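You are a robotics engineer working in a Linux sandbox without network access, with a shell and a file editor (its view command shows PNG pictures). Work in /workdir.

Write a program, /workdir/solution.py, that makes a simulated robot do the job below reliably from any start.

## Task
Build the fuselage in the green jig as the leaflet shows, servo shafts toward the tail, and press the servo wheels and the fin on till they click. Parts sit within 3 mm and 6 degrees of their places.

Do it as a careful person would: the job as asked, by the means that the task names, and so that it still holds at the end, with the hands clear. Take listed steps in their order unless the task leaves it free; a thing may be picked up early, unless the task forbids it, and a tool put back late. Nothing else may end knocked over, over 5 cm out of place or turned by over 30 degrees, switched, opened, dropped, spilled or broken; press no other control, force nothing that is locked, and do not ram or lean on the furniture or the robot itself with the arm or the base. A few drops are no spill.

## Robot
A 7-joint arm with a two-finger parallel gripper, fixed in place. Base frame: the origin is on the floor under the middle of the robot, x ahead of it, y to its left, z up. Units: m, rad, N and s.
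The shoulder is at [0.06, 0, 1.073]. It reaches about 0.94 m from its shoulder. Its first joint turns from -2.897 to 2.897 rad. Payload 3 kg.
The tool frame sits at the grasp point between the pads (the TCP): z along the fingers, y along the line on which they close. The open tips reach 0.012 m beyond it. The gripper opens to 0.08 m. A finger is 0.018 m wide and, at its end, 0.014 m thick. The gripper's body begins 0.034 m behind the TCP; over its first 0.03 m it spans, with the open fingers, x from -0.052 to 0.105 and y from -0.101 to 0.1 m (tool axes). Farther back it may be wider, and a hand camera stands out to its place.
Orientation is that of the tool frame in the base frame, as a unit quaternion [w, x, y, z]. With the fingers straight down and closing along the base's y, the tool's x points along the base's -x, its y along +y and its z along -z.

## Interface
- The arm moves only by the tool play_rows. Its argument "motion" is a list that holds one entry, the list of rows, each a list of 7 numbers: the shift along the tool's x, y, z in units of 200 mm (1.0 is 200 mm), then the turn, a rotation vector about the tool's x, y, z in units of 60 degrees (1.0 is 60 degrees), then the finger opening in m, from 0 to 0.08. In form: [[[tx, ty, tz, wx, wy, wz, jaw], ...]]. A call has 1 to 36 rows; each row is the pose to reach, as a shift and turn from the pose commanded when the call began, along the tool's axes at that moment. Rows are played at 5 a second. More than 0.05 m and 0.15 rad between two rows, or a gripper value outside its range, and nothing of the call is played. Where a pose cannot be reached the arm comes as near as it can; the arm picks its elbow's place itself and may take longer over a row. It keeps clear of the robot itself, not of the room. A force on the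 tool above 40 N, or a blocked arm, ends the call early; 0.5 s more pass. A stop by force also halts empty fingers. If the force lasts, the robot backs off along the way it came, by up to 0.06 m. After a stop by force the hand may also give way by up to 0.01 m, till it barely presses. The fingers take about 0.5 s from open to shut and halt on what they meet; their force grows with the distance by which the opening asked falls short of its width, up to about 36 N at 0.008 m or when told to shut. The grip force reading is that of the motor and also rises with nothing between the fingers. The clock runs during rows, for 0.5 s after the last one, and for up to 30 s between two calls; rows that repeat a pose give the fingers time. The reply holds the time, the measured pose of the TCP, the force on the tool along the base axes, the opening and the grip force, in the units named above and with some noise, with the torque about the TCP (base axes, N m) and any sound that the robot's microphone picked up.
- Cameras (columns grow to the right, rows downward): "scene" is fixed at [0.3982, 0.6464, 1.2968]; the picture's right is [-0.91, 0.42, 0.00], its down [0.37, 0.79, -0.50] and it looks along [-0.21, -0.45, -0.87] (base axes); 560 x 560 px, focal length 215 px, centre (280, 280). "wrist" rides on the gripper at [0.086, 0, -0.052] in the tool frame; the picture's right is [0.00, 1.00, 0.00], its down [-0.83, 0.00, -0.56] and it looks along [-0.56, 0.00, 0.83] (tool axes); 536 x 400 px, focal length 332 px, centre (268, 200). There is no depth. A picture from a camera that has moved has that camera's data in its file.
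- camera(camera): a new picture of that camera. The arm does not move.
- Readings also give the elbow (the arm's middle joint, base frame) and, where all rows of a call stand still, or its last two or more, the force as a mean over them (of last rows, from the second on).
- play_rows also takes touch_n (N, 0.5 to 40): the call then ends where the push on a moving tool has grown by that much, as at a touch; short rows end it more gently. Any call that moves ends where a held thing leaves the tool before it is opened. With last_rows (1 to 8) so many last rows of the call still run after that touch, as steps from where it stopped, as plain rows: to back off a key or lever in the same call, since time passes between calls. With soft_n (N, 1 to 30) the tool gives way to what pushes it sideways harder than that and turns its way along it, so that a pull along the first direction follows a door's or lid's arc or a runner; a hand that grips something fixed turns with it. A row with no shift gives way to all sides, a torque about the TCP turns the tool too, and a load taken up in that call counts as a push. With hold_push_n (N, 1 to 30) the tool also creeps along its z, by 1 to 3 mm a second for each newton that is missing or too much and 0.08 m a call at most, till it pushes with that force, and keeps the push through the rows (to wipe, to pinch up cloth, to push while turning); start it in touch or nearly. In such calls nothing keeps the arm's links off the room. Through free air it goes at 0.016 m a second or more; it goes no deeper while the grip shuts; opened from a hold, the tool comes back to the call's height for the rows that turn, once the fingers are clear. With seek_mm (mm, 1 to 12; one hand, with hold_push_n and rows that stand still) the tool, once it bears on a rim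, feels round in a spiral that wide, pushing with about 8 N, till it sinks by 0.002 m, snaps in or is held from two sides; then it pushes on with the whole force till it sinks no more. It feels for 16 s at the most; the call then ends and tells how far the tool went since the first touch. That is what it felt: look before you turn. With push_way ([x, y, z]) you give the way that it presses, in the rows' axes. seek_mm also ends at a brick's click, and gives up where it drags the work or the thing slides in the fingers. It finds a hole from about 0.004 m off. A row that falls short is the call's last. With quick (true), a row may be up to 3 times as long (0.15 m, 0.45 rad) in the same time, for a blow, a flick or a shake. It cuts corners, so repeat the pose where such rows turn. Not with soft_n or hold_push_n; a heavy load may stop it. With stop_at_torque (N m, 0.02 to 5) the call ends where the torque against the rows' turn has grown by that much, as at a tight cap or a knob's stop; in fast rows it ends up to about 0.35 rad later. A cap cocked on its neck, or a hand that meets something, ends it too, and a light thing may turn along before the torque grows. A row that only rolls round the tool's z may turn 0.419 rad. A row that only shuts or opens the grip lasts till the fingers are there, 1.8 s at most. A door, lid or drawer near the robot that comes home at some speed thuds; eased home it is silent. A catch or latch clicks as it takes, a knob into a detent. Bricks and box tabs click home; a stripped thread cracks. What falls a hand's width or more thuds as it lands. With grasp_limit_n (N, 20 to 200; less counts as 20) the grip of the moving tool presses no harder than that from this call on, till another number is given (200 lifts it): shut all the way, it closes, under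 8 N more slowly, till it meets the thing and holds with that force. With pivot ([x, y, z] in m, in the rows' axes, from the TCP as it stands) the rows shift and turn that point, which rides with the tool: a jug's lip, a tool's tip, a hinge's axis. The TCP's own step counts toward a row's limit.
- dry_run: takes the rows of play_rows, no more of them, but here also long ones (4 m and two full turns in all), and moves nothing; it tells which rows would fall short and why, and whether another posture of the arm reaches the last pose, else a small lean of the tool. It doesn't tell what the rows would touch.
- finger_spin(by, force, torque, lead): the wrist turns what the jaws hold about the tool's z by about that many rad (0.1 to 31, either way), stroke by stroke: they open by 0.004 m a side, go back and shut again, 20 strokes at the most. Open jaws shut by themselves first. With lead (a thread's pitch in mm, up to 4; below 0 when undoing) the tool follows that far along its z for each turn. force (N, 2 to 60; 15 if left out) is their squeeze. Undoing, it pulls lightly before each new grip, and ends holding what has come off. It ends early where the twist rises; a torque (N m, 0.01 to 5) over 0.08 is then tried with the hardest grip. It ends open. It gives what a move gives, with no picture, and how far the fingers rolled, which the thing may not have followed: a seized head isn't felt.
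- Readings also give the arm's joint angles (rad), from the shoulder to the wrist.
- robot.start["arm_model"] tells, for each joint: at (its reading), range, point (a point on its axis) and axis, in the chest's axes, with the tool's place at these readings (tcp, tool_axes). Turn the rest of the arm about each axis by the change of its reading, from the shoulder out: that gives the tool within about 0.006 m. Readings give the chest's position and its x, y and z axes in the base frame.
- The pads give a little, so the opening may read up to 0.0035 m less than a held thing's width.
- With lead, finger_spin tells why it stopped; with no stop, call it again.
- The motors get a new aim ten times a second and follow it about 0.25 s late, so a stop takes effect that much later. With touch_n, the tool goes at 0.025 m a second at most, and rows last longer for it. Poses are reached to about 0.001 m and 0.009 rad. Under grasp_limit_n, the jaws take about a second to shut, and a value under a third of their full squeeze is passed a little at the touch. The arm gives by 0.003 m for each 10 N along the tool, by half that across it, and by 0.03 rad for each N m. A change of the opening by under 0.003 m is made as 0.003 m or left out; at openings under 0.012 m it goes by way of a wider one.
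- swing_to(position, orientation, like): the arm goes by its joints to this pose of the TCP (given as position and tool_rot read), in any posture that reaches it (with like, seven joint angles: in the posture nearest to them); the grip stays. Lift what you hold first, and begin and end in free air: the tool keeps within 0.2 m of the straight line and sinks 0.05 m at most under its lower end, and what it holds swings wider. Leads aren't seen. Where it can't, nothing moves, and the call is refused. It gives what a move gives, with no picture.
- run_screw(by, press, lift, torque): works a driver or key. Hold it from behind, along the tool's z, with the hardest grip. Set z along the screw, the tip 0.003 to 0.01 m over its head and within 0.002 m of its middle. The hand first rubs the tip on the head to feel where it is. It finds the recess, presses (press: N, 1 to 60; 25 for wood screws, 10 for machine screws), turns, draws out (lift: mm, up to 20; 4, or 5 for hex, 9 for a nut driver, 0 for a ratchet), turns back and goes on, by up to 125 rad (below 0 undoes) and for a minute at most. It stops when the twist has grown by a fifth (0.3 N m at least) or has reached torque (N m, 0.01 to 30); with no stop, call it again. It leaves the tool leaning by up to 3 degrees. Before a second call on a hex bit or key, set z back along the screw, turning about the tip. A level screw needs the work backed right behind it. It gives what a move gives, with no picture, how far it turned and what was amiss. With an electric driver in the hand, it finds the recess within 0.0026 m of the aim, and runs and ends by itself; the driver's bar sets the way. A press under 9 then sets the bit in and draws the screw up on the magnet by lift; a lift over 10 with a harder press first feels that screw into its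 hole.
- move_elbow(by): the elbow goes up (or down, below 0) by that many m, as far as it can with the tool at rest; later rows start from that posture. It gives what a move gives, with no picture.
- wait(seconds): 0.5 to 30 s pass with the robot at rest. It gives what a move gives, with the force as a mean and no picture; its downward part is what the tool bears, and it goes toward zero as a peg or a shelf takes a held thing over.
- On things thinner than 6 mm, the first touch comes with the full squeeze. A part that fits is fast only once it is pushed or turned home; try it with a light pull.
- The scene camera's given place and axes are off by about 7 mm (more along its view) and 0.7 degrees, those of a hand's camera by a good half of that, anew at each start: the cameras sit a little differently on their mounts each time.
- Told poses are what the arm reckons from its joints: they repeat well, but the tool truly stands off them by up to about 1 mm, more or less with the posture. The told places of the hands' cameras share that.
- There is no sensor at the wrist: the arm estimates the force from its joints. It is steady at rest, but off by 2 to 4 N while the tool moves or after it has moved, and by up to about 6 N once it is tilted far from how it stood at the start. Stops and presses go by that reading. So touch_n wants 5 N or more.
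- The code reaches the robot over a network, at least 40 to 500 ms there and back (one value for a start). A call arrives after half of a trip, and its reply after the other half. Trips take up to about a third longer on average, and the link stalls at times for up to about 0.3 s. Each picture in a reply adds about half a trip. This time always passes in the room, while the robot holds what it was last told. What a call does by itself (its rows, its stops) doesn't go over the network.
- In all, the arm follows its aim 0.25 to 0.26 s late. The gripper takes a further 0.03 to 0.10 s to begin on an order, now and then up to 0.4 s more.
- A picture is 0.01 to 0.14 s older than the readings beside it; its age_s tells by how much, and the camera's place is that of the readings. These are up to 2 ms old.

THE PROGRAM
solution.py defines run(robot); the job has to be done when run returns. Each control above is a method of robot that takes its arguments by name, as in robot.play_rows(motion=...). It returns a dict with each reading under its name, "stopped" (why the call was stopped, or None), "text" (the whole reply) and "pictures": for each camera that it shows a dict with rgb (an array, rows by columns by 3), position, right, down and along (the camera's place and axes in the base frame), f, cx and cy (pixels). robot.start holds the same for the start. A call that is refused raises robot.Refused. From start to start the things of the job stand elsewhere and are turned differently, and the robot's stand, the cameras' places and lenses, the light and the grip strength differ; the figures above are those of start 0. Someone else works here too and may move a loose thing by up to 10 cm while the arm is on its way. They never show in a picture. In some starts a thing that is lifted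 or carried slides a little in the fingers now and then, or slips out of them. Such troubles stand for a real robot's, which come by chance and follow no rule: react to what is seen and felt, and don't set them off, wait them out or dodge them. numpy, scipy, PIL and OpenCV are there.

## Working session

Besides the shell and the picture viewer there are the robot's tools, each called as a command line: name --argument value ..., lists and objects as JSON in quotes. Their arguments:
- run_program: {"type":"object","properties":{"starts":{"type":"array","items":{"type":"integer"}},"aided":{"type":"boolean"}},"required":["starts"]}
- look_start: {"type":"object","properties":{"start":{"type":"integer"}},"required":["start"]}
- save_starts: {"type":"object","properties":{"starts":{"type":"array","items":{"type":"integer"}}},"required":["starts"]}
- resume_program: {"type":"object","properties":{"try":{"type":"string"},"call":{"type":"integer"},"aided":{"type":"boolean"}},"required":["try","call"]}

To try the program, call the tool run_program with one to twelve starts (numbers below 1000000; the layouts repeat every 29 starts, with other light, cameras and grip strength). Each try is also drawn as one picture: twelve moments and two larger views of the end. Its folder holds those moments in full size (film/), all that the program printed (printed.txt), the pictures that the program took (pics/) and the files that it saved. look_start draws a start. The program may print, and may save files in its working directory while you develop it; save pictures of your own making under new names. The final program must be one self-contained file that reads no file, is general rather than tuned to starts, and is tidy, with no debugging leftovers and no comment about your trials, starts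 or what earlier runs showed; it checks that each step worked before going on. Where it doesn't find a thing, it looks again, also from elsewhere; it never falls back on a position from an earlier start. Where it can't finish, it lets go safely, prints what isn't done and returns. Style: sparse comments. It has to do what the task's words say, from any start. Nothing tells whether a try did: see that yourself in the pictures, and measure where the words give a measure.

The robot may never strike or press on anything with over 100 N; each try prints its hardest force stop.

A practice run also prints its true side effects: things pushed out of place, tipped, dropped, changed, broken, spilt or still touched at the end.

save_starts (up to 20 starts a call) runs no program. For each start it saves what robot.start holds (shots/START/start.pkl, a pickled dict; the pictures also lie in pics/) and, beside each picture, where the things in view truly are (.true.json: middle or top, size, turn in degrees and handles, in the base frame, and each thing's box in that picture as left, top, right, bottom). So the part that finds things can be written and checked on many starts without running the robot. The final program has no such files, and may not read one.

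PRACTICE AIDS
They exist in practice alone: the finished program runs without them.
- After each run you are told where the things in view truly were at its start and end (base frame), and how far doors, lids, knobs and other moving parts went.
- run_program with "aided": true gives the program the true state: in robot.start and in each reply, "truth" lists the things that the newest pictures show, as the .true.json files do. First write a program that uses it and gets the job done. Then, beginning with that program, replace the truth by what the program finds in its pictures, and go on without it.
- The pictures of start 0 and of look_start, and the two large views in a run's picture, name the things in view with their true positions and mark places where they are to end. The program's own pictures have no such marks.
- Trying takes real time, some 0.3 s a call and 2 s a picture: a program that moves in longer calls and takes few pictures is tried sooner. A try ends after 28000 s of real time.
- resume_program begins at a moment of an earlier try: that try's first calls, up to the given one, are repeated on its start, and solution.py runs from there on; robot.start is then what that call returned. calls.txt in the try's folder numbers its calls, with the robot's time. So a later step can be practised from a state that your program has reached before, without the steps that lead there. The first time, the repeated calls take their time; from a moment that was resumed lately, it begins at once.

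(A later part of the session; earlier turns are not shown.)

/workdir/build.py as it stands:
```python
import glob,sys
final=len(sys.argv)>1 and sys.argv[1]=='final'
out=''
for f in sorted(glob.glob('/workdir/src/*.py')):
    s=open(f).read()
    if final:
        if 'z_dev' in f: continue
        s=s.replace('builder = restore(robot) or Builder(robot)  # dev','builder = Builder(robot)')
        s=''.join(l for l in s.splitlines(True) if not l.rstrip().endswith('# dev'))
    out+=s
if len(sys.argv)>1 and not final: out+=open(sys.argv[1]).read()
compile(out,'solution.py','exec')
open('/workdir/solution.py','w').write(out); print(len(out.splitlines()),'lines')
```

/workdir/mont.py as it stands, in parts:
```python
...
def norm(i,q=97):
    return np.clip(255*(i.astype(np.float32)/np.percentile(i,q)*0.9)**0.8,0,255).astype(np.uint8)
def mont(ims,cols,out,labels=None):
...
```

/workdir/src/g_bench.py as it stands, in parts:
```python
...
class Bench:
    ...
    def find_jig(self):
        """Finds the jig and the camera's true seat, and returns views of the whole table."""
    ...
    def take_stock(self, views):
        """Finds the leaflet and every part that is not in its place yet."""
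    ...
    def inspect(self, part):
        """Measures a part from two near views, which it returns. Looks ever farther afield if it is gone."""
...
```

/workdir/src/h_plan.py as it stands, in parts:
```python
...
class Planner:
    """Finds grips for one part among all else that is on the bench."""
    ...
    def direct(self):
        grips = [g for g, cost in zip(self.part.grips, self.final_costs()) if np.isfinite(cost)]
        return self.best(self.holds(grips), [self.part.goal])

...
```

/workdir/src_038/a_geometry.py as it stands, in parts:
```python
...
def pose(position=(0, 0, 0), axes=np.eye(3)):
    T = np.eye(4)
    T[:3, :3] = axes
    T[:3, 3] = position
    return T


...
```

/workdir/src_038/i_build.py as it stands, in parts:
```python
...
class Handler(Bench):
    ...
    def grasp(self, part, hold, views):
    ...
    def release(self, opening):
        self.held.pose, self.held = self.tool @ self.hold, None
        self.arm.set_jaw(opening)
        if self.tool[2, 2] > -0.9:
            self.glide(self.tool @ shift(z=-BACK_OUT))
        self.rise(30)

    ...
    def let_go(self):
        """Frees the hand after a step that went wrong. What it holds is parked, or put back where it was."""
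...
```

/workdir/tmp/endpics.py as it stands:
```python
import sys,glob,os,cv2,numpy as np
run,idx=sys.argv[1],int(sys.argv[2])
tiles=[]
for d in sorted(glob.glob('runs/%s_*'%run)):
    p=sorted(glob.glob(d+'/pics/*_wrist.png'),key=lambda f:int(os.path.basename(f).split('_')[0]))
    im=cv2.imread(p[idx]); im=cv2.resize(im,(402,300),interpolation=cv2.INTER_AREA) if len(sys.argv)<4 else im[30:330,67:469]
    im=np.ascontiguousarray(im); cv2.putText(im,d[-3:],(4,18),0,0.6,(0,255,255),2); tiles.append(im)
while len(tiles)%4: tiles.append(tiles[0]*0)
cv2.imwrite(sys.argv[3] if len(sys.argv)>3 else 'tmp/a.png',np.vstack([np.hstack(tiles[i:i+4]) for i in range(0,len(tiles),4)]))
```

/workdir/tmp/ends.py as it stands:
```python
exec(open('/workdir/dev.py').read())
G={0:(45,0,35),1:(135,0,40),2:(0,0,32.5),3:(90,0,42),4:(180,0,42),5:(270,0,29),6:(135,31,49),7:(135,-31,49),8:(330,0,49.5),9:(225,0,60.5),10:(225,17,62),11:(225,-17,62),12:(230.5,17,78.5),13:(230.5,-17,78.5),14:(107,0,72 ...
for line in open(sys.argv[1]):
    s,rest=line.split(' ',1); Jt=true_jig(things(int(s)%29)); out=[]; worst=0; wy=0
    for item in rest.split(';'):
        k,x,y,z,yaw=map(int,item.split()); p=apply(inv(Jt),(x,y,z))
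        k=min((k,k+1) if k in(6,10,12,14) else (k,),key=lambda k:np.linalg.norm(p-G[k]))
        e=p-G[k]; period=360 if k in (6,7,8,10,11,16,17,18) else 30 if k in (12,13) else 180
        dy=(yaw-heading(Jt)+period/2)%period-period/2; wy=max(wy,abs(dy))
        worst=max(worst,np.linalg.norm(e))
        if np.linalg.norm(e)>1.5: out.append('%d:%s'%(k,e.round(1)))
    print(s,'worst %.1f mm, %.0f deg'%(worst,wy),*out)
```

View /workdir/tmp/a.png

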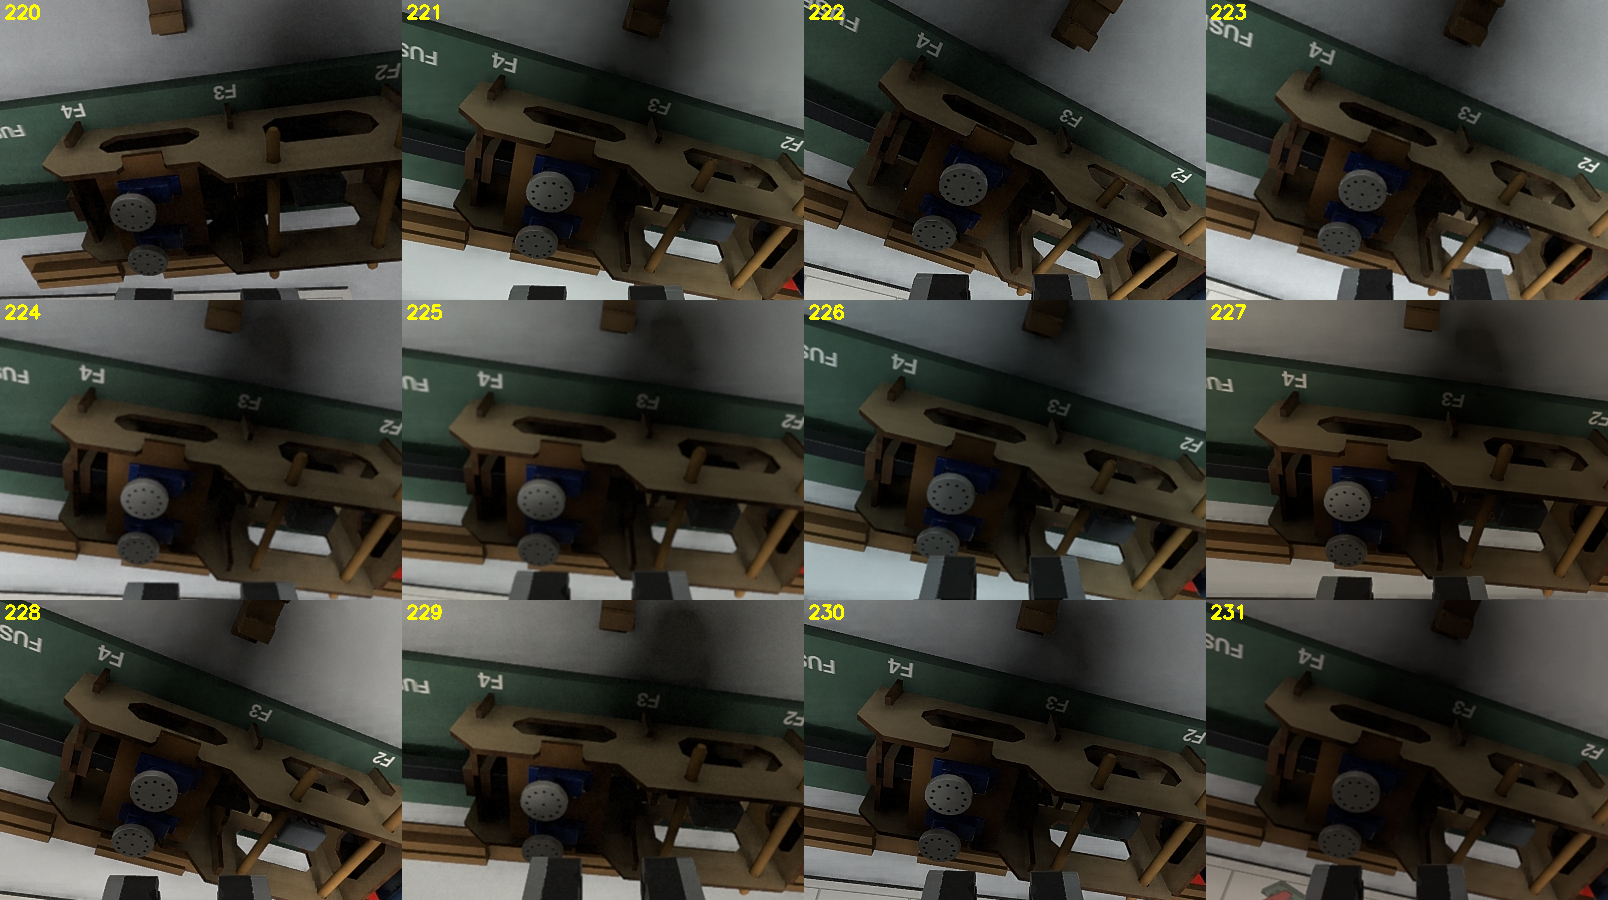

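View /workdir/tmp/b.png

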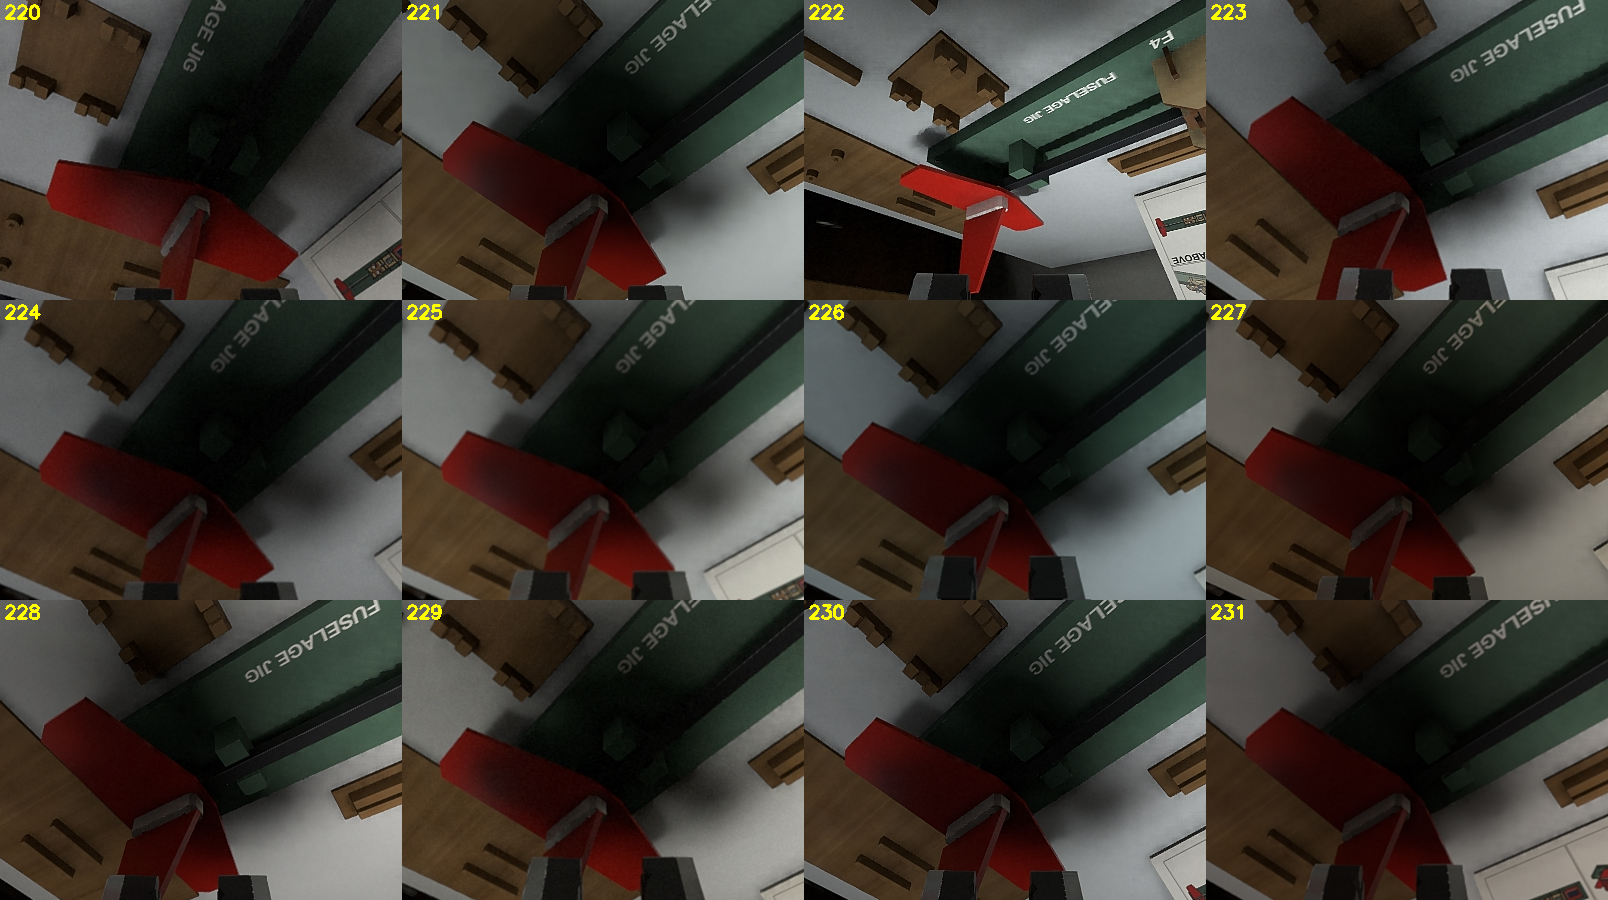

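run_program --starts '[232,233,234,235,236,237,238,239,240,242,244,245]'

```text
start 232: the program ran to its end; ended at 2677 s after 1515 calls; force stops 0; side effects: none; picture: runs/039_start232/film.png
truly, at the start (base frame, m): forked former middle [0.221, 0.783, 0.781], turned 45.0 degrees; firewall middle [0.301, 0.704, 0.772], turned 45.0 degrees; low former middle [0.38, 0.624, 0.768], turned 45.0 degrees; window former middle [0.459, 0.545, 0.781], turned 45.0 degrees; nose hatch middle [0.719, 0.49, 0.754], turned 98.0 degrees; wing dowel middle [0.362, 0.323, 0.759], turned 45.0 degrees; wing dowel middle [0.391, 0.351, 0.759], turned 45.0 degrees; fuselage side middle [0.1, 0.475, 0.779], turned -45.0 degrees; fuselage side middle [0.132, 0.507, 0.779], turned -45.0 degrees; tail boom middle [0.15, 0.644, 0.77], turned -52.0 degrees; tailplane middle [0.317, 0.277, 0.754], turned 45.0 degrees; micro servo middle [0.595, 0.43, 0.756], turned -158.0 degrees; micro servo middle [0.467, 0.083, 0.756], turned -54.0 degrees; small battery middle [0.393, 0.163, 0.751], turned 133.0 degrees; receiver middle [0.506, 0.473, 0.761], turned -62.0 degrees; servo plate middle [0.575, 0.316, 0.753], turned 58.0 degrees
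truly, at the end (base frame, m): forked former middle [0.285, 0.571, 0.782], turned 135.0 degrees; firewall middle [0.157, 0.698, 0.773], turned -45.0 degrees; low former middle [0.348, 0.507, 0.769], turned 135.0 degrees; window former middle [0.221, 0.635, 0.782], turned 135.0 degrees; nose hatch middle [0.186, 0.67, 0.809], turned -45.0 degrees; wing dowel middle [0.273, 0.584, 0.812], turned -45.0 degrees; wing dowel middle [0.233, 0.622, 0.812], turned 135.0 degrees; fuselage side middle [0.231, 0.581, 0.789], turned -45.0 degrees; fuselage side middle [0.275, 0.625, 0.789], turned -45.0 degrees; tail boom middle [0.391, 0.465, 0.79], turned -45.0 degrees; tailplane middle [0.486, 0.369, 0.793], turned -45.0 degrees; micro servo middle [0.327, 0.551, 0.802], turned -45.0 degrees; micro servo middle [0.304, 0.527, 0.802], turned -45.0 degrees; small battery middle [0.19, 0.667, 0.775], turned 135.0 degrees; receiver middle [0.253, 0.602, 0.78], turned -45.0 degrees; servo plate middle [0.316, 0.539, 0.8], turned 135.0 degrees
Setback: the servo slipped out of the fingers
Setback: the servo slipped out of the fingers
Setback: the servo slipped out of the fingers
Setback: the servo slipped out of the fingers
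Setback: no free way for the arm
The fuselage is built.

start 233: the program ran to its end; ended at 1838 s after 1138 calls; force stops 0; side effects: none; picture: runs/039_start233/film.png
truly, at the start (base frame, m): forked former middle [0.292, 0.641, 0.781], turned 45.0 degrees; firewall middle [0.371, 0.562, 0.772], turned 45.0 degrees; low former middle [0.45, 0.483, 0.768], turned 45.0 degrees; window former middle [0.529, 0.404, 0.781], turned 45.0 degrees; nose hatch middle [0.77, 0.432, 0.754], turned -78.0 degrees; wing dowel middle [0.433, 0.182, 0.759], turned 45.0 degrees; wing dowel middle [0.461, 0.21, 0.759], turned 45.0 degrees; fuselage side middle [0.171, 0.334, 0.779], turned -45.0 degrees; fuselage side middle [0.203, 0.366, 0.779], turned -45.0 degrees; tail boom middle [0.229, 0.503, 0.771], turned 112.0 degrees; tailplane middle [0.387, 0.136, 0.754], turned 45.0 degrees; micro servo middle [0.479, 0.06, 0.759], turned -62.0 degrees; micro servo middle [0.508, 0.144, 0.756], turned -127.0 degrees; small battery middle [0.601, 0.155, 0.76], turned 27.0 degrees; receiver middle [0.681, 0.093, 0.765], turned -129.0 degrees; servo plate middle [0.413, 0.111, 0.757], turned -123.0 degrees
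truly, at the end (base frame, m): forked former middle [0.355, 0.431, 0.782], turned 135.0 degrees; firewall middle [0.228, 0.558, 0.773], turned 135.0 degrees; low former middle [0.419, 0.366, 0.769], turned 135.0 degrees; window former middle [0.291, 0.494, 0.782], turned -45.0 degrees; nose hatch middle [0.257, 0.529, 0.809], turned -45.0 degrees; wing dowel middle [0.343, 0.442, 0.812], turned 135.0 degrees; wing dowel middle [0.303, 0.481, 0.812], turned -45.0 degrees; fuselage side middle [0.301, 0.44, 0.789], turned -45.0 degrees; fuselage side middle [0.345, 0.484, 0.789], turned -45.0 degrees; tail boom middle [0.461, 0.324, 0.79], turned -45.0 degrees; tailplane middle [0.556, 0.228, 0.793], turned -45.0 degrees; micro servo middle [0.374, 0.386, 0.802], turned -45.0 degrees; micro servo middle [0.398, 0.41, 0.802], turned -45.0 degrees; small battery middle [0.26, 0.524, 0.775], turned -45.0 degrees; receiver middle [0.324, 0.462, 0.78], turned 136.0 degrees; servo plate middle [0.386, 0.398, 0.8], turned -45.0 degrees
Setback: the receiver has moved
The fuselage is built.

start 234: the program ran to its end; ended at 2178 s after 1364 calls; force stops 0; side effects: none; picture: runs/039_start234/film.png
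truly, at the start (base frame, m): forked former middle [0.362, 0.641, 0.781], turned 45.0 degrees; firewall middle [0.442, 0.562, 0.772], turned 45.0 degrees; low former middle [0.521, 0.483, 0.768], turned 45.0 degrees; window former middle [0.6, 0.404, 0.781], turned 45.0 degrees; nose hatch middle [0.724, 0.32, 0.754], turned 129.0 degrees; wing dowel middle [0.504, 0.182, 0.759], turned 45.0 degrees; wing dowel middle [0.532, 0.21, 0.759], turned 45.0 degrees; fuselage side middle [0.243, 0.332, 0.779], turned -45.0 degrees; fuselage side middle [0.294, 0.376, 0.777], turned -42.0 degrees; tail boom middle [0.558, 0.529, 0.754], turned -39.0 degrees; tailplane middle [0.458, 0.136, 0.754], turned 45.0 degrees; micro servo middle [0.428, 0.264, 0.756], turned 65.0 degrees; micro servo middle [0.712, 0.24, 0.756], turned 137.0 degrees; small battery middle [0.711, 0.11, 0.76], turned -52.0 degrees; receiver middle [0.833, 0.404, 0.761], turned -90.0 degrees; servo plate middle [0.501, 0.088, 0.757], turned -23.0 degrees
truly, at the end (base frame, m): forked former middle [0.426, 0.429, 0.782], turned 135.0 degrees; firewall middle [0.299, 0.557, 0.773], turned 135.0 degrees; low former middle [0.489, 0.366, 0.769], turned -45.0 degrees; window former middle [0.362, 0.493, 0.782], turned 135.0 degrees; nose hatch middle [0.327, 0.528, 0.809], turned -45.0 degrees; wing dowel middle [0.413, 0.441, 0.812], turned -45.0 degrees; wing dowel middle [0.375, 0.481, 0.812], turned -45.0 degrees; fuselage side middle [0.372, 0.44, 0.789], turned -45.0 degrees; fuselage side middle [0.416, 0.483, 0.789], turned -45.0 degrees; tail boom middle [0.531, 0.324, 0.79], turned -45.0 degrees; tailplane middle [0.627, 0.229, 0.793], turned -45.0 degrees; micro servo middle [0.47,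 0.41, 0.802], turned -45.0 degrees; micro servo middle [0.447, 0.386, 0.802], turned -45.0 degrees; receiver middle [0.395, 0.461, 0.78], turned -45.0 degrees; servo plate middle [0.458, 0.398, 0.8], turned 135.0 degrees; servo wheel middle [0.451, 0.382, 0.819], turned -41.0 degrees
Setback: the battery slipped out of the fingers
Setback: the dowel slipped out of the fingers
Not done: receiver

start 235: the program ran to its end; ended at 2014 s after 1175 calls; force stops 0; side effects: none; picture: runs/039_start235/film.png
truly, at the start (base frame, m): forked former middle [0.221, 0.712, 0.781], turned 45.0 degrees; firewall middle [0.301, 0.633, 0.772], turned 45.0 degrees; low former middle [0.38, 0.554, 0.768], turned 45.0 degrees; window former middle [0.459, 0.474, 0.781], turned 45.0 degrees; nose hatch middle [0.575, 0.433, 0.754], turned -59.0 degrees; wing dowel middle [0.362, 0.252, 0.759], turned 45.0 degrees; wing dowel middle [0.391, 0.28, 0.759], turned 45.0 degrees; fuselage side middle [0.1, 0.404, 0.779], turned -45.0 degrees; fuselage side middle [0.141, 0.438, 0.779], turned -40.0 degrees; tail boom middle [0.254, 0.48, 0.771], turned -36.0 degrees; tailplane middle [0.319, 0.18, 0.754], turned 41.0 degrees; micro servo middle [0.478, -0.018, 0.756], turned 57.0 degrees; micro servo middle [0.523, 0.232, 0.76], turned 2.0 degrees; small battery middle [0.442, 0.025, 0.756], turned 131.0 degrees; receiver middle [0.538, 0.34, 0.761], turned 41.0 degrees; servo plate middle [0.612, 0.19, 0.753], turned -64.0 degrees
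truly, at the end (base frame, m): forked former middle [0.285, 0.5, 0.782], turned -45.0 degrees; firewall middle [0.158, 0.627, 0.773], turned -45.0 degrees; low former middle [0.348, 0.437, 0.769], turned 135.0 degrees; window former middle [0.221, 0.564, 0.782], turned -45.0 degrees; nose hatch middle [0.186, 0.599, 0.809], turned -45.0 degrees; wing dowel middle [0.274, 0.513, 0.812], turned 135.0 degrees; wing dowel middle [0.234, 0.552, 0.812], turned -45.0 degrees; fuselage side middle [0.275, 0.554, 0.789], turned -45.0 degrees; fuselage side middle [0.231, 0.51, 0.789], turned -45.0 degrees; tail boom middle [0.39, 0.395, 0.79], turned -45.0 degrees; tailplane middle [0.486, 0.299, 0.793], turned -46.0 degrees; micro servo middle [0.304, 0.455, 0.802], turned -45.0 degrees; micro servo middle [0.328, 0.479, 0.802], turned -45.0 degrees; small battery middle [0.189, 0.595, 0.775], turned 135.0 degrees; receiver middle [0.253, 0.532, 0.78], turned -45.0 degrees; servo plate middle [0.316, 0.467, 0.8], turned -45.0 degrees
truly, parts that move: vice jaw slides from 0 (shut) to 80 (open) mm: 0 at the start, 0 to 0 on the way, 0 at the end; vice handle turns from 0 (shut) to 7200 (open) degrees: 0 at the start, 0 to 0 on the way, 0 at the end
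Setback: the fingers met something by the battery
The fuselage is built.

start 236: the program ran to its end; ended at 1907 s after 1101 calls; force stops 0; side effects: none; picture: runs/039_start236/film.png
truly, at the start (base frame, m): forked former middle [0.256, 0.677, 0.781], turned 45.0 degrees; firewall middle [0.336, 0.598, 0.772], turned 45.0 degrees; low former middle [0.415, 0.518, 0.768], turned 45.0 degrees; window former middle [0.494, 0.439, 0.781], turned 45.0 degrees; nose hatch middle [0.786, 0.353, 0.754], turned -59.0 degrees; wing dowel middle [0.398, 0.217, 0.759], turned 45.0 degrees; wing dowel middle [0.426, 0.245, 0.759], turned 45.0 degrees; fuselage side middle [0.145, 0.381, 0.777], turned -45.0 degrees; fuselage side middle [0.167, 0.401, 0.779], turned -45.0 degrees; tail boom middle [0.205, 0.441, 0.772], turned -45.0 degrees; tailplane middle [0.352, 0.171, 0.754], turned 45.0 degrees; micro servo middle [0.657, 0.234, 0.76], turned 150.0 degrees; micro servo middle [0.673, 0.179, 0.76], turned -110.0 degrees; small battery middle [0.545, 0.163, 0.76], turned 128.0 degrees; receiver middle [0.644, 0.334, 0.761], turned -24.0 degrees; servo plate middle [0.345, 0.167, 0.757], turned -66.0 degrees
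truly, at the end (base frame, m): forked former middle [0.32, 0.465, 0.782], turned 135.0 degrees; firewall middle [0.193, 0.592, 0.773], turned -45.0 degrees; low former middle [0.384, 0.401, 0.769], turned 135.0 degrees; window former middle [0.256, 0.528, 0.782], turned -45.0 degrees; nose hatch middle [0.221, 0.564, 0.809], turned -45.0 degrees; wing dowel middle [0.308, 0.476, 0.812], turned 135.0 degrees; wing dowel middle [0.268, 0.516, 0.812], turned -45.0 degrees; fuselage side middle [0.31, 0.518, 0.789], turned -45.0 degrees; fuselage side middle [0.267, 0.474, 0.789], turned -45.0 degrees; tail boom middle [0.426, 0.358, 0.79], turned -45.0 degrees; tailplane middle [0.522, 0.263, 0.793], turned -45.0 degrees; micro servo middle [0.364, 0.444, 0.802], turned -45.0 degrees; micro servo middle [0.34, 0.42, 0.802], turned -45.0 degrees; small battery middle [0.225, 0.559, 0.775], turned 135.0 degrees; receiver middle [0.288, 0.497, 0.78], turned 135.0 degrees; servo plate middle [0.352, 0.432, 0.8], turned -45.0 degrees
truly, parts that move: vice jaw slides from 0 (shut) to 80 (open) mm: 0 at the start, 0 to 0 on the way, 0 at the end
The fuselage is built.

start 237: the program ran to its end; ended at 2063 s after 1193 calls; force stops 0; side effects: none; picture: runs/039_start237/film.png
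truly, at the start (base frame, m): forked former middle [0.292, 0.712, 0.781], turned 45.0 degrees; firewall middle [0.371, 0.633, 0.772], turned 45.0 degrees; low former middle [0.45, 0.554, 0.768], turned 45.0 degrees; window former middle [0.53, 0.474, 0.781], turned 45.0 degrees; nose hatch middle [0.662, 0.445, 0.754], turned 61.0 degrees; wing dowel middle [0.433, 0.252, 0.759], turned 45.0 degrees; wing dowel middle [0.461, 0.28, 0.759], turned 45.0 degrees; fuselage side middle [0.187, 0.363, 0.776], turned -42.0 degrees; fuselage side middle [0.176, 0.455, 0.777], turned -33.0 degrees; tail boom middle [0.24, 0.477, 0.772], turned -45.0 degrees; tailplane middle [0.396, 0.19, 0.754], turned 45.0 degrees; micro servo middle [0.812, 0.418, 0.756], turned -144.0 degrees; micro servo middle [0.413, 0.356, 0.756], turned -41.0 degrees; small battery middle [0.782, 0.503, 0.756], turned 142.0 degrees; receiver middle [0.683, 0.273, 0.765], turned -165.0 degrees; servo plate middle [0.625, 0.2, 0.753], turned 32.0 degrees
truly, at the end (base frame, m): forked former middle [0.355, 0.5, 0.782], turned -45.0 degrees; firewall middle [0.228, 0.627, 0.773], turned -45.0 degrees; low former middle [0.419, 0.436, 0.769], turned 135.0 degrees; window former middle [0.292, 0.563, 0.782], turned -45.0 degrees; nose hatch middle [0.256, 0.599, 0.809], turned -45.0 degrees; wing dowel middle [0.344, 0.512, 0.812], turned 135.0 degrees; wing dowel middle [0.303, 0.551, 0.812], turned -45.0 degrees; fuselage side middle [0.345, 0.554, 0.789], turned -45.0 degrees; fuselage side middle [0.301, 0.51, 0.789], turned -45.0 degrees; tail boom middle [0.461, 0.394, 0.79], turned -45.0 degrees; tailplane middle [0.556, 0.299, 0.793], turned -45.0 degrees; micro servo middle [0.399,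 0.479, 0.802], turned -45.0 degrees; micro servo middle [0.375, 0.455, 0.802], turned -45.0 degrees; small battery middle [0.26, 0.596, 0.775], turned -45.0 degrees; receiver middle [0.324, 0.531, 0.78], turned 135.0 degrees; servo plate middle [0.387, 0.468, 0.801], turned -45.0 degrees
Setback: the servo wheel slipped out of the fingers
The fuselage is built.

start 238: the program ran to its end; ended at 1251 s after 747 calls; force stops 1, the hardest at 40 N; side effects: none; picture: runs/039_start238/film.png
truly, at the start (base frame, m): forked former middle [0.221, 0.712, 0.781], turned 45.0 degrees; firewall middle [0.3, 0.633, 0.772], turned 45.0 degrees; low former middle [0.379, 0.554, 0.768], turned 45.0 degrees; window former middle [0.459, 0.475, 0.781], turned 45.0 degrees; nose hatch middle [0.755, 0.368, 0.754], turned 179.0 degrees; wing dowel middle [0.362, 0.252, 0.759], turned 45.0 degrees; wing dowel middle [0.391, 0.281, 0.759], turned 45.0 degrees; fuselage side middle [0.1, 0.405, 0.779], turned -45.0 degrees; fuselage side middle [0.132, 0.436, 0.779], turned -45.0 degrees; tail boom middle [0.17, 0.477, 0.772], turned -45.0 degrees; tailplane middle [0.293, 0.197, 0.754], turned 45.0 degrees; micro servo middle [0.472, 0.403, 0.756], turned -136.0 degrees; micro servo middle [0.629, 0.202, 0.76], turned 141.0 degrees; small battery middle [0.394, 0.069, 0.756], turned -62.0 degrees; receiver middle [0.522, 0.035, 0.763], turned -81.0 degrees; servo plate middle [0.525, 0.214, 0.745], turned -40.0 degrees
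truly, at the end (base frame, m): forked former middle [0.285, 0.5, 0.782], turned -45.0 degrees; firewall middle [0.158, 0.628, 0.773], turned 135.0 degrees; low former middle [0.349, 0.437, 0.769], turned -45.0 degrees; window former middle [0.221, 0.564, 0.782], turned 135.0 degrees; nose hatch middle [0.755, 0.368, 0.754], turned 179.0 degrees; wing dowel middle [0.362, 0.252, 0.759], turned 45.0 degrees; wing dowel middle [0.391, 0.281, 0.759], turned 45.0 degrees; fuselage side middle [0.275, 0.554, 0.789], turned -45.0 degrees; fuselage side middle [0.231, 0.51, 0.789], turned -45.0 degrees; tail boom middle [0.391, 0.394, 0.79], turned -45.0 degrees; tailplane middle [0.293, 0.197, 0.754], turned 45.0 degrees; micro servo middle [0.472, 0.403, 0.756], turned -136.0 degrees; micro servo middle [0.627, 0.202, 0.76], turned 136.0 degrees; small battery middle [0.19, 0.596, 0.775], turned 135.0 degrees; receiver middle [0.254, 0.532, 0.78], turned 135.0 degrees; servo plate middle [0.317, 0.469, 0.8], turned 135.0 degrees
Setback: the side slipped out of the fingers
Setback: the grip on the servo failed
Setback: the grip on the servo failed
Setback: the grip on the servo failed
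Setback: the grip on the servo failed
Setback: the grip on the servo failed
Setback: the grip on the servo failed
Setback: the grip on the servo failed
Not done: servo, servo, servo wheel, servo wheel, dowel, dowel, hatch, tailplane, fin

start 239: the program ran to its end; ended at 2796 s after 1428 calls; force stops 8, the hardest at 41 N; side effects: none; picture: runs/039_start239/film.png
truly, at the start (base frame, m): forked former middle [0.292, 0.641, 0.781], turned 45.0 degrees; firewall middle [0.371, 0.562, 0.772], turned 45.0 degrees; low former middle [0.45, 0.483, 0.768], turned 45.0 degrees; window former middle [0.53, 0.404, 0.781], turned 45.0 degrees; nose hatch middle [0.624, 0.341, 0.754], turned -45.0 degrees; wing dowel middle [0.433, 0.181, 0.759], turned 45.0 degrees; wing dowel middle [0.461, 0.21, 0.759], turned 45.0 degrees; fuselage side middle [0.171, 0.334, 0.779], turned -45.0 degrees; fuselage side middle [0.203, 0.366, 0.779], turned -45.0 degrees; tail boom middle [0.225, 0.502, 0.77], turned -60.0 degrees; tailplane middle [0.388, 0.106, 0.754], turned 43.0 degrees; micro servo middle [0.502, 0.137, 0.756], turned -129.0 degrees; micro servo middle [0.469, -0.012, 0.756], turned -103.0 degrees; small battery middle [0.653, 0.06, 0.76], turned -159.0 degrees; receiver middle [0.819, 0.383, 0.761], turned -40.0 degrees; servo plate middle [0.569, 0.221, 0.757], turned 129.0 degrees
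truly, at the end (base frame, m): forked former middle [0.355, 0.429, 0.782], turned -45.0 degrees; firewall middle [0.228, 0.557, 0.773], turned 135.0 degrees; low former middle [0.419, 0.366, 0.769], turned 135.0 degrees; window former middle [0.292, 0.493, 0.782], turned -45.0 degrees; nose hatch middle [0.257, 0.528, 0.809], turned -45.0 degrees; wing dowel middle [0.343, 0.441, 0.812], turned 135.0 degrees; wing dowel middle [0.304, 0.481, 0.812], turned -45.0 degrees; fuselage side middle [0.302, 0.439, 0.789], turned -45.0 degrees; fuselage side middle [0.346, 0.483, 0.789], turned -45.0 degrees; tail boom middle [0.461, 0.324, 0.79], turned -45.0 degrees; tailplane middle [0.556, 0.228, 0.793], turned -45.0 degrees; micro servo middle [0.4, 0.411, 0.802], turned -45.0 degrees; micro servo middle [0.376, 0.386, 0.802], turned -45.0 degrees; small battery middle [0.26, 0.525, 0.775], turned 135.0 degrees; receiver middle [0.324, 0.462, 0.78], turned 135.0 degrees; servo plate middle [0.388, 0.398, 0.8], turned 135.0 degrees
Setback: the grip on the servo plate failed
Setback: the servo plate slipped out of the fingers
Setback: the servo plate slipped out of the fingers
Setback: the servo plate slipped out of the fingers
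Setback: the servo plate slipped out of the fingers
Setback: the dowel slipped out of the fingers
The fuselage is built.

start 240: the program ran to its end; ended at 2213 s after 1313 calls; force stops 0; side effects: none; picture: runs/039_start240/film.png
truly, at the start (base frame, m): forked former middle [0.292, 0.783, 0.781], turned 45.0 degrees; firewall middle [0.371, 0.704, 0.772], turned 45.0 degrees; low former middle [0.45, 0.624, 0.768], turned 45.0 degrees; window former middle [0.53, 0.545, 0.781], turned 45.0 degrees; nose hatch middle [0.639, 0.462, 0.754], turned -59.0 degrees; wing dowel middle [0.433, 0.323, 0.759], turned 45.0 degrees; wing dowel middle [0.461, 0.351, 0.759], turned 45.0 degrees; fuselage side middle [0.171, 0.475, 0.779], turned -45.0 degrees; fuselage side middle [0.203, 0.507, 0.779], turned -45.0 degrees; tail boom middle [0.24, 0.547, 0.772], turned -45.0 degrees; tailplane middle [0.393, 0.261, 0.754], turned 43.0 degrees; micro servo middle [0.639, 0.34, 0.76], turned 167.0 degrees; micro servo middle [0.595, 0.096, 0.746], turned 63.0 degrees; small battery middle [0.779, 0.504, 0.756], turned 31.0 degrees; receiver middle [0.631, 0.224, 0.765], turned 42.0 degrees; servo plate middle [0.585, 0.284, 0.745], turned 88.0 degrees
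truly, at the end (base frame, m): forked former middle [0.356, 0.571, 0.782], turned 135.0 degrees; firewall middle [0.229, 0.698, 0.773], turned -45.0 degrees; low former middle [0.419, 0.507, 0.769], turned 135.0 degrees; window former middle [0.292, 0.634, 0.782], turned 135.0 degrees; nose hatch middle [0.257, 0.669, 0.809], turned -45.0 degrees; wing dowel middle [0.343, 0.582, 0.812], turned -45.0 degrees; wing dowel middle [0.304, 0.622, 0.812], turned 135.0 degrees; fuselage side middle [0.346, 0.624, 0.789], turned -45.0 degrees; fuselage side middle [0.302, 0.58, 0.789], turned -45.0 degrees; tail boom middle [0.461, 0.465, 0.79], turned -45.0 degrees; tailplane middle [0.556, 0.369, 0.793], turned -45.0 degrees; micro servo middle [0.4, 0.552, 0.802], turned -45.0 degrees; micro servo middle [0.377, 0.527, 0.802], turned -45.0 degrees; small battery middle [0.26, 0.666, 0.775], turned -44.0 degrees; receiver middle [0.324, 0.603, 0.78], turned -45.0 degrees; servo plate middle [0.388, 0.539, 0.8], turned 135.0 degrees
truly, parts that move: vice jaw slides from 0 (shut) to 80 (open) mm: 0 at the start, 0 to 0 on the way, 0 at the end; vice handle turns from 0 (shut) to 7200 (open) degrees: 0 at the start, 0 to 0 on the way, 0 at the end
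Setback: no free way for the arm
Setback: no free way for the arm
The fuselage is built.

start 242: the program ran to its end; ended at 2176 s after 1125 calls; force stops 1, the hardest at 40 N; side effects: none; picture: runs/039_start242/film.png
truly, at the start (base frame, m): forked former middle [0.71, 0.297, 0.781], turned 0.0 degrees; firewall middle [0.71, 0.185, 0.772], turned 0.0 degrees; low former middle [0.71, 0.073, 0.768], turned 0.0 degrees; window former middle [0.71, -0.039, 0.781], turned 0.0 degrees; nose hatch middle [0.764, -0.141, 0.754], turned -174.0 degrees; wing dowel middle [0.485, -0.128, 0.759], turned 0.0 degrees; wing dowel middle [0.524, -0.128, 0.759], turned 0.0 degrees; fuselage side middle [0.374, 0.165, 0.773], turned -90.0 degrees; fuselage side middle [0.452, 0.165, 0.779], turned -90.0 degrees; tail boom middle [0.574, 0.262, 0.771], turned -114.0 degrees; tailplane middle [0.41, -0.109, 0.754], turned 3.0 degrees; micro servo middle [0.4, -0.326, 0.746], turned -71.0 degrees; micro servo middle [0.392, -0.24, 0.756], turned 18.0 degrees; small battery middle [0.565, -0.328, 0.76], turned -91.0 degrees; receiver middle [0.821, -0.281, 0.761], turned 76.0 degrees; servo plate middle [0.648, -0.341, 0.755], turned -119.0 degrees
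truly, at the end (base frame, m): forked former middle [0.605, 0.102, 0.782], turned -90.0 degrees; firewall middle [0.605, 0.282, 0.773], turned -90.0 degrees; low former middle [0.605, 0.012, 0.769], turned 90.0 degrees; window former middle [0.605, 0.192, 0.782], turned -90.0 degrees; nose hatch middle [0.605, 0.242, 0.809], turned -90.0 degrees; wing dowel middle [0.605, 0.119, 0.812], turned 90.0 degrees; wing dowel middle [0.605, 0.175, 0.812], turned -90.0 degrees; fuselage side middle [0.636, 0.147, 0.789], turned -90.0 degrees; fuselage side middle [0.574, 0.147, 0.789], turned -90.0 degrees; tail boom middle [0.605, -0.048, 0.79], turned -90.0 degrees; tailplane middle [0.605, -0.183, 0.793], turned -89.0 degrees; micro servo middle [0.587, 0.057, 0.802], turned -90.0 degrees; micro servo middle [0.621, 0.057, 0.802], turned -90.0 degrees; small battery middle [0.605, 0.237, 0.775], turned -90.0 degrees; receiver middle [0.605, 0.147, 0.78], turned -90.0 degrees; servo plate middle [0.604, 0.057, 0.8], turned 90.0 degrees
The fuselage is built.

start 244: the program ran to its end; ended at 1738 s after 1074 calls; force stops 0; side effects: none; picture: runs/039_start244/film.png
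truly, at the start (base frame, m): forked former middle [0.327, 0.606, 0.781], turned 45.0 degrees; firewall middle [0.407, 0.527, 0.772], turned 45.0 degrees; low former middle [0.486, 0.448, 0.768], turned 45.0 degrees; window former middle [0.565, 0.368, 0.781], turned 45.0 degrees; nose hatch middle [0.739, 0.363, 0.754], turned -19.0 degrees; wing dowel middle [0.468, 0.146, 0.759], turned 45.0 degrees; wing dowel middle [0.497, 0.174, 0.759], turned 45.0 degrees; fuselage side middle [0.192, 0.283, 0.776], turned -49.0 degrees; fuselage side middle [0.238, 0.33, 0.779], turned -45.0 degrees; tail boom middle [0.276, 0.371, 0.772], turned -45.0 degrees; tailplane middle [0.394, 0.1, 0.754], turned 42.0 degrees; micro servo middle [0.485, 0.0, 0.756], turned 19.0 degrees; micro servo middle [0.756, 0.081, 0.76], turned -132.0 degrees; small battery middle [0.652, 0.055, 0.76], turned -48.0 degrees; receiver middle [0.653, 0.333, 0.761], turned 150.0 degrees; servo plate middle [0.71, 0.128, 0.755], turned 50.0 degrees
truly, at the end (base frame, m): forked former middle [0.391, 0.394, 0.782], turned 135.0 degrees; firewall middle [0.264, 0.521, 0.773], turned 135.0 degrees; low former middle [0.454, 0.33, 0.769], turned 135.0 degrees; window former middle [0.327, 0.457, 0.782], turned -45.0 degrees; nose hatch middle [0.292, 0.492, 0.809], turned -45.0 degrees; wing dowel middle [0.38, 0.406, 0.812], turned 135.0 degrees; wing dowel middle [0.338, 0.445, 0.812], turned -45.0 degrees; fuselage side middle [0.381, 0.447, 0.789], turned -45.0 degrees; fuselage side middle [0.337, 0.403, 0.789], turned -45.0 degrees; tail boom middle [0.497, 0.288, 0.79], turned -45.0 degrees; tailplane middle [0.592, 0.192, 0.793], turned -45.0 degrees; micro servo middle [0.434, 0.373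, 0.802], turned -45.0 degrees; micro servo middle [0.409, 0.35, 0.802], turned -45.0 degrees; receiver middle [0.359, 0.426, 0.78], turned 135.0 degrees; servo plate middle [0.422, 0.362, 0.801], turned 135.0 degrees; servo wheel middle [0.413, 0.346, 0.819], turned -86.0 degrees
The fuselage is built.

start 245: the program ran to its end; ended at 1757 s after 1081 calls; force stops 0; side effects: none; picture: runs/039_start245/film.png
truly, at the start (base frame, m): forked former middle [0.66, 0.297, 0.781], turned 0.0 degrees; firewall middle [0.66, 0.185, 0.772], turned 0.0 degrees; low former middle [0.66, 0.073, 0.768], turned 0.0 degrees; window former middle [0.66, -0.039, 0.781], turned 0.0 degrees; nose hatch middle [0.734, -0.188, 0.754], turned -59.0 degrees; wing dowel middle [0.435, -0.128, 0.759], turned 0.0 degrees; wing dowel middle [0.474, -0.128, 0.759], turned 0.0 degrees; fuselage side middle [0.357, 0.165, 0.779], turned -90.0 degrees; fuselage side middle [0.395, 0.164, 0.779], turned -95.0 degrees; tail boom middle [0.524, 0.26, 0.771], turned 75.0 degrees; tailplane middle [0.365, -0.111, 0.754], turned 1.0 degrees; micro servo middle [0.352, -0.263, 0.756], turned 30.0 degrees; micro servo middle [0.436, -0.213, 0.756], turned 171.0 degrees; small battery middle [0.699, -0.039, 0.756], turned 71.0 degrees; receiver middle [0.457, -0.399, 0.761], turned -108.0 degrees; servo plate middle [0.584, -0.26, 0.745], turned 4.0 degrees
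truly, at the end (base frame, m): forked former middle [0.555, 0.102, 0.782], turned 90.0 degrees; firewall middle [0.555, 0.282, 0.773], turned -90.0 degrees; low former middle [0.555, 0.012, 0.769], turned 90.0 degrees; window former middle [0.555, 0.192, 0.782], turned -90.0 degrees; nose hatch middle [0.555, 0.242, 0.809], turned -90.0 degrees; wing dowel middle [0.555, 0.119, 0.812], turned 90.0 degrees; wing dowel middle [0.554, 0.175, 0.812], turned -90.0 degrees; fuselage side middle [0.586, 0.147, 0.789], turned -90.0 degrees; fuselage side middle [0.524, 0.147, 0.789], turned -90.0 degrees; tail boom middle [0.555, -0.047, 0.79], turned -90.0 degrees; tailplane middle [0.555, -0.182, 0.793], turned -90.0 degrees; micro servo middle [0.537, 0.057, 0.802], turned -90.0 degrees; micro servo middle [0.571, 0.058, 0.802], turned -90.0 degrees; small battery middle [0.554, 0.237, 0.775], turned 90.0 degrees; receiver middle [0.556, 0.147, 0.78], turned 90.0 degrees; servo plate middle [0.555, 0.057, 0.8], turned 90.0 degrees
The fuselage is built.
```

```bash
cd /workdir
ls runs/039_start238/pics | grep png | sort -n | tail -32 | tr '\n' ' '; cat mont.py | head -20
```

```text
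581_wrist.png 587_wrist.png 590_wrist.png 594_wrist.png 598_wrist.png 612_wrist.png 626_wrist.png 638_wrist.png 641_wrist.png 648_wrist.png 654_wrist.png 657_wrist.png 662_wrist.png 667_wrist.png 679_wrist.png 684_wrist.png 689_wrist.png 699_wrist.png 703_wrist.png 710_wrist.png 720_wrist.png 723_wrist.png 729_wrist.png 740_wrist.png 745_wrist.png 751_wrist.png 762_wrist.png 766_wrist.png 771_wrist.png 782_wrist.png 787_wrist.png 793_wrist.png import sys,cv2,glob,numpy as np
def norm(i,q=97):
    return np.clip(255*(i.astype(np.float32)/np.percentile(i,q)*0.9)**0.8,0,255).astype(np.uint8)
def mont(ims,cols,out,labels=None):
    h=max(i.shape[0] for i in ims); w=max(i.shape[1] for i in ims)
    rows=(len(ims)+cols-1)//cols
    M=np.zeros((rows*h,cols*w,3),np.uint8)
    for k,i in enumerate(ims):
        y,x=k//cols*h,k%cols*w
        M[y:y+i.shape[0],x:x+i.shape[1]]=i
        if labels is not None: cv2.putText(M,str(labels[k]),(x+3,y+16),0,0.55,(0,255,255),1,cv2.LINE_AA)
    cv2.imwrite(out,M)
if __name__=='__main__':
    d=sys.argv[1]; f=sorted(glob.glob(d+'/pics/*wrist.png'),key=lambda s:int(s.split('/')[-1].split('_')[0]))[1:]
    idx=eval(sys.argv[2]); cols=int(sys.argv[3]); sc=float(sys.argv[4]) if len(sys.argv)>4 else 1
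    ims=[cv2.resize(norm(cv2.imread(f[i])),None,fx=sc,fy=sc,interpolation=cv2.INTER_CUBIC if sc>1 else cv2.INTER_AREA) for i in idx]
    mont(ims,cols,sys.argv[5] if len(sys.argv)>5 else 'tmp/a.png',list(idx))
```

```bash
cd /workdir && cat > tmp/mp.py <<'E'
import sys,cv2
sys.path.insert(0,'/workdir')
from mont import *
d='runs/'+sys.argv[1]; idx=[int(k) for k in sys.argv[2].split(',')]; sc=float(sys.argv[4]) if len(sys.argv)>4 else 1
mont([cv2.resize(norm(cv2.imread('%s/pics/%03d_wrist.png'%(d,k))),None,fx=sc,fy=sc,interpolation=cv2.INTER_AREA) for k in idx],int(sys.argv[3]),'tmp/a.png',idx)
E
python3 tmp/mp.py 039_start238 638,641,648,662,667,689 3 0.9; sed -n '596,625p' runs/039_start238/calls.txt | tr '\n' ';'
```

```text
596 1021.3 s play_rows;597 1023.1 s play_rows;598 1024.3 s wait;599 1024.4 s camera;600 1026.0 s play_rows;601 1027.9 s swing_to;602 1029.8 s swing_to;603 1031.8 s swing_to;604 1032.9 s wait;605 1033.0 s camera;606 1035.7 s swing_to;607 1036.8 s wait;608 1036.9 s camera;609 1038.7 s swing_to;610 1040.3 s swing_to;611 1041.5 s play_rows;612 1042.6 s wait;613 1042.7 s camera;614 1045.2 s play_rows;615 1046.5 s swing_to;616 1048.6 s play_rows;617 1049.7 s wait;618 1049.8 s camera;619 1051.2 s play_rows;620 1053.6 s play_rows;621 1055.1 s play_rows;622 1056.3 s wait;623 1057.7 s play_rows;624 1059.5 s play_rows;625 1061.9 s play_rows;
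```

View /workdir/tmp/a.png

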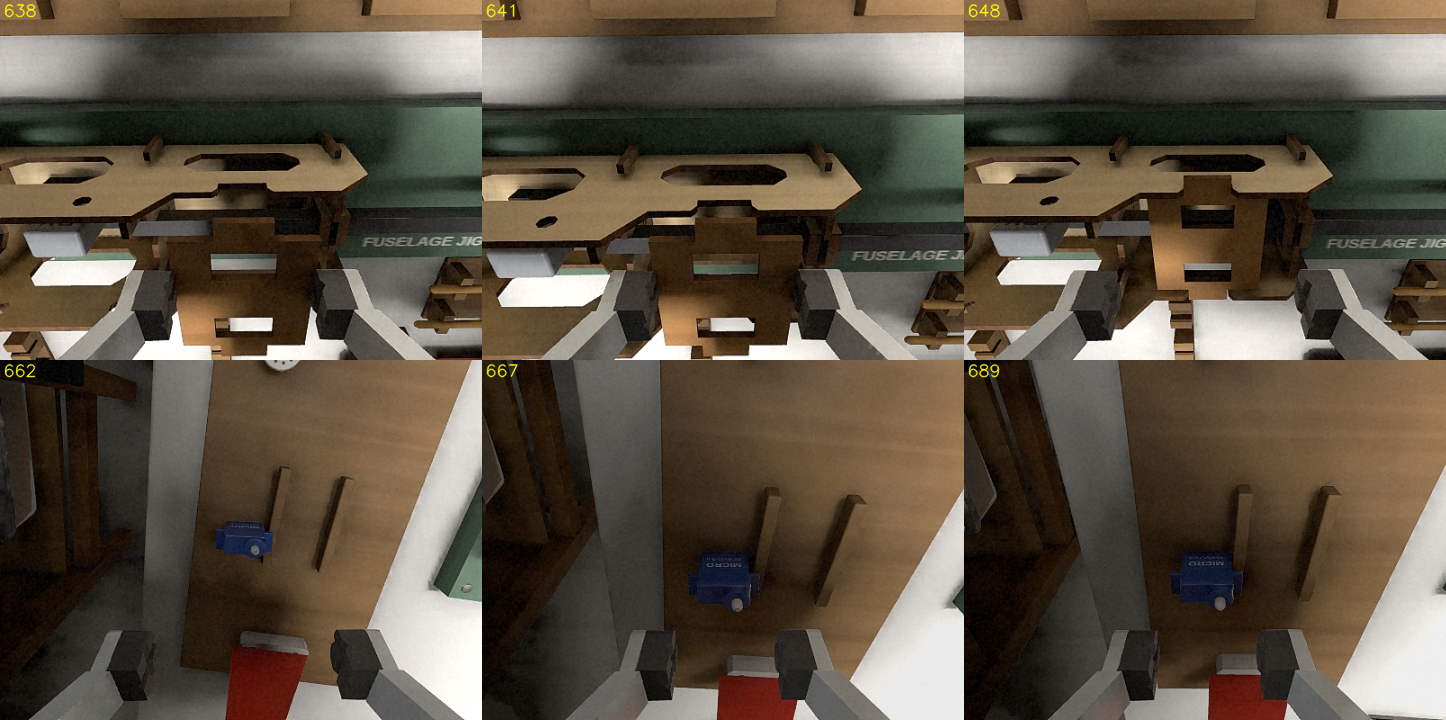

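```bash
cd /workdir && cat > tmp/p.py <<'E'
def dev_build(b):
    b.take_stock(b.find_jig())
    part = min(b.parts[10:12], key=lambda p: np.linalg.norm(p.pose[:2, 3] - (634, 33)))
    for k in range(3):
        views = b.inspect(part)
        plan = Planner(b, part).direct()
        log('plan', part.pose, plan.hold.grip.tool, plan.hold.grip.width, plan.hold.opening, plan.hold.cost, plan.cost)
        try:
            b.grasp(part, plan.hold, views)
            b.release(plan.hold.opening)
        except Trouble as t:
            log('TROUBLE', t); b.setbacks += 1; b.let_go()
    return True
E
python3 build.py tmp/p.py
```

```text
2865 lines
```

run_program --starts '[238]' --aided true

```text
start 238: the program ran to its end; ended at 165 s after 99 calls; force stops 0; side effects: none; picture: runs/040_start238/film.png
truly, at the start (base frame, m): forked former middle [0.221, 0.712, 0.781], turned 45.0 degrees; firewall middle [0.3, 0.633, 0.772], turned 45.0 degrees; low former middle [0.379, 0.554, 0.768], turned 45.0 degrees; window former middle [0.459, 0.475, 0.781], turned 45.0 degrees; nose hatch middle [0.755, 0.368, 0.754], turned 179.0 degrees; wing dowel middle [0.362, 0.252, 0.759], turned 45.0 degrees; wing dowel middle [0.391, 0.281, 0.759], turned 45.0 degrees; fuselage side middle [0.1, 0.405, 0.779], turned -45.0 degrees; fuselage side middle [0.132, 0.436, 0.779], turned -45.0 degrees; tail boom middle [0.17, 0.477, 0.772], turned -45.0 degrees; tailplane middle [0.293, 0.197, 0.754], turned 45.0 degrees; micro servo middle [0.472, 0.403, 0.756], turned -136.0 degrees; micro servo middle [0.629, 0.202, 0.76], turned 141.0 degrees; small battery middle [0.394, 0.069, 0.756], turned -62.0 degrees; receiver middle [0.522, 0.035, 0.763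], turned -81.0 degrees; servo plate middle [0.525, 0.214, 0.745], turned -40.0 degrees
truly, at the end (base frame, m): forked former middle [0.221, 0.712, 0.781], turned 45.0 degrees; firewall middle [0.3, 0.633, 0.772], turned 45.0 degrees; low former middle [0.379, 0.554, 0.768], turned 45.0 degrees; window former middle [0.459, 0.475, 0.781], turned 45.0 degrees; nose hatch middle [0.755, 0.368, 0.754], turned 179.0 degrees; wing dowel middle [0.362, 0.252, 0.759], turned 45.0 degrees; wing dowel middle [0.391, 0.281, 0.759], turned 45.0 degrees; fuselage side middle [0.1, 0.405, 0.779], turned -45.0 degrees; fuselage side middle [0.132, 0.436, 0.779], turned -45.0 degrees; tail boom middle [0.17, 0.477, 0.772], turned -45.0 degrees; tailplane middle [0.293, 0.197, 0.754], turned 45.0 degrees; micro servo middle [0.472, 0.403, 0.756], turned -136.0 degrees; micro servo middle [0.628, 0.203, 0.76], turned 140.0 degrees; small battery middle [0.394, 0.069, 0.756], turned -62.0 degrees; receiver middle [0.522, 0.035, 0.763], turned -81.0 degrees; servo plate middle [0.525, 0.214, 0.745], turned -40.0 degrees
```

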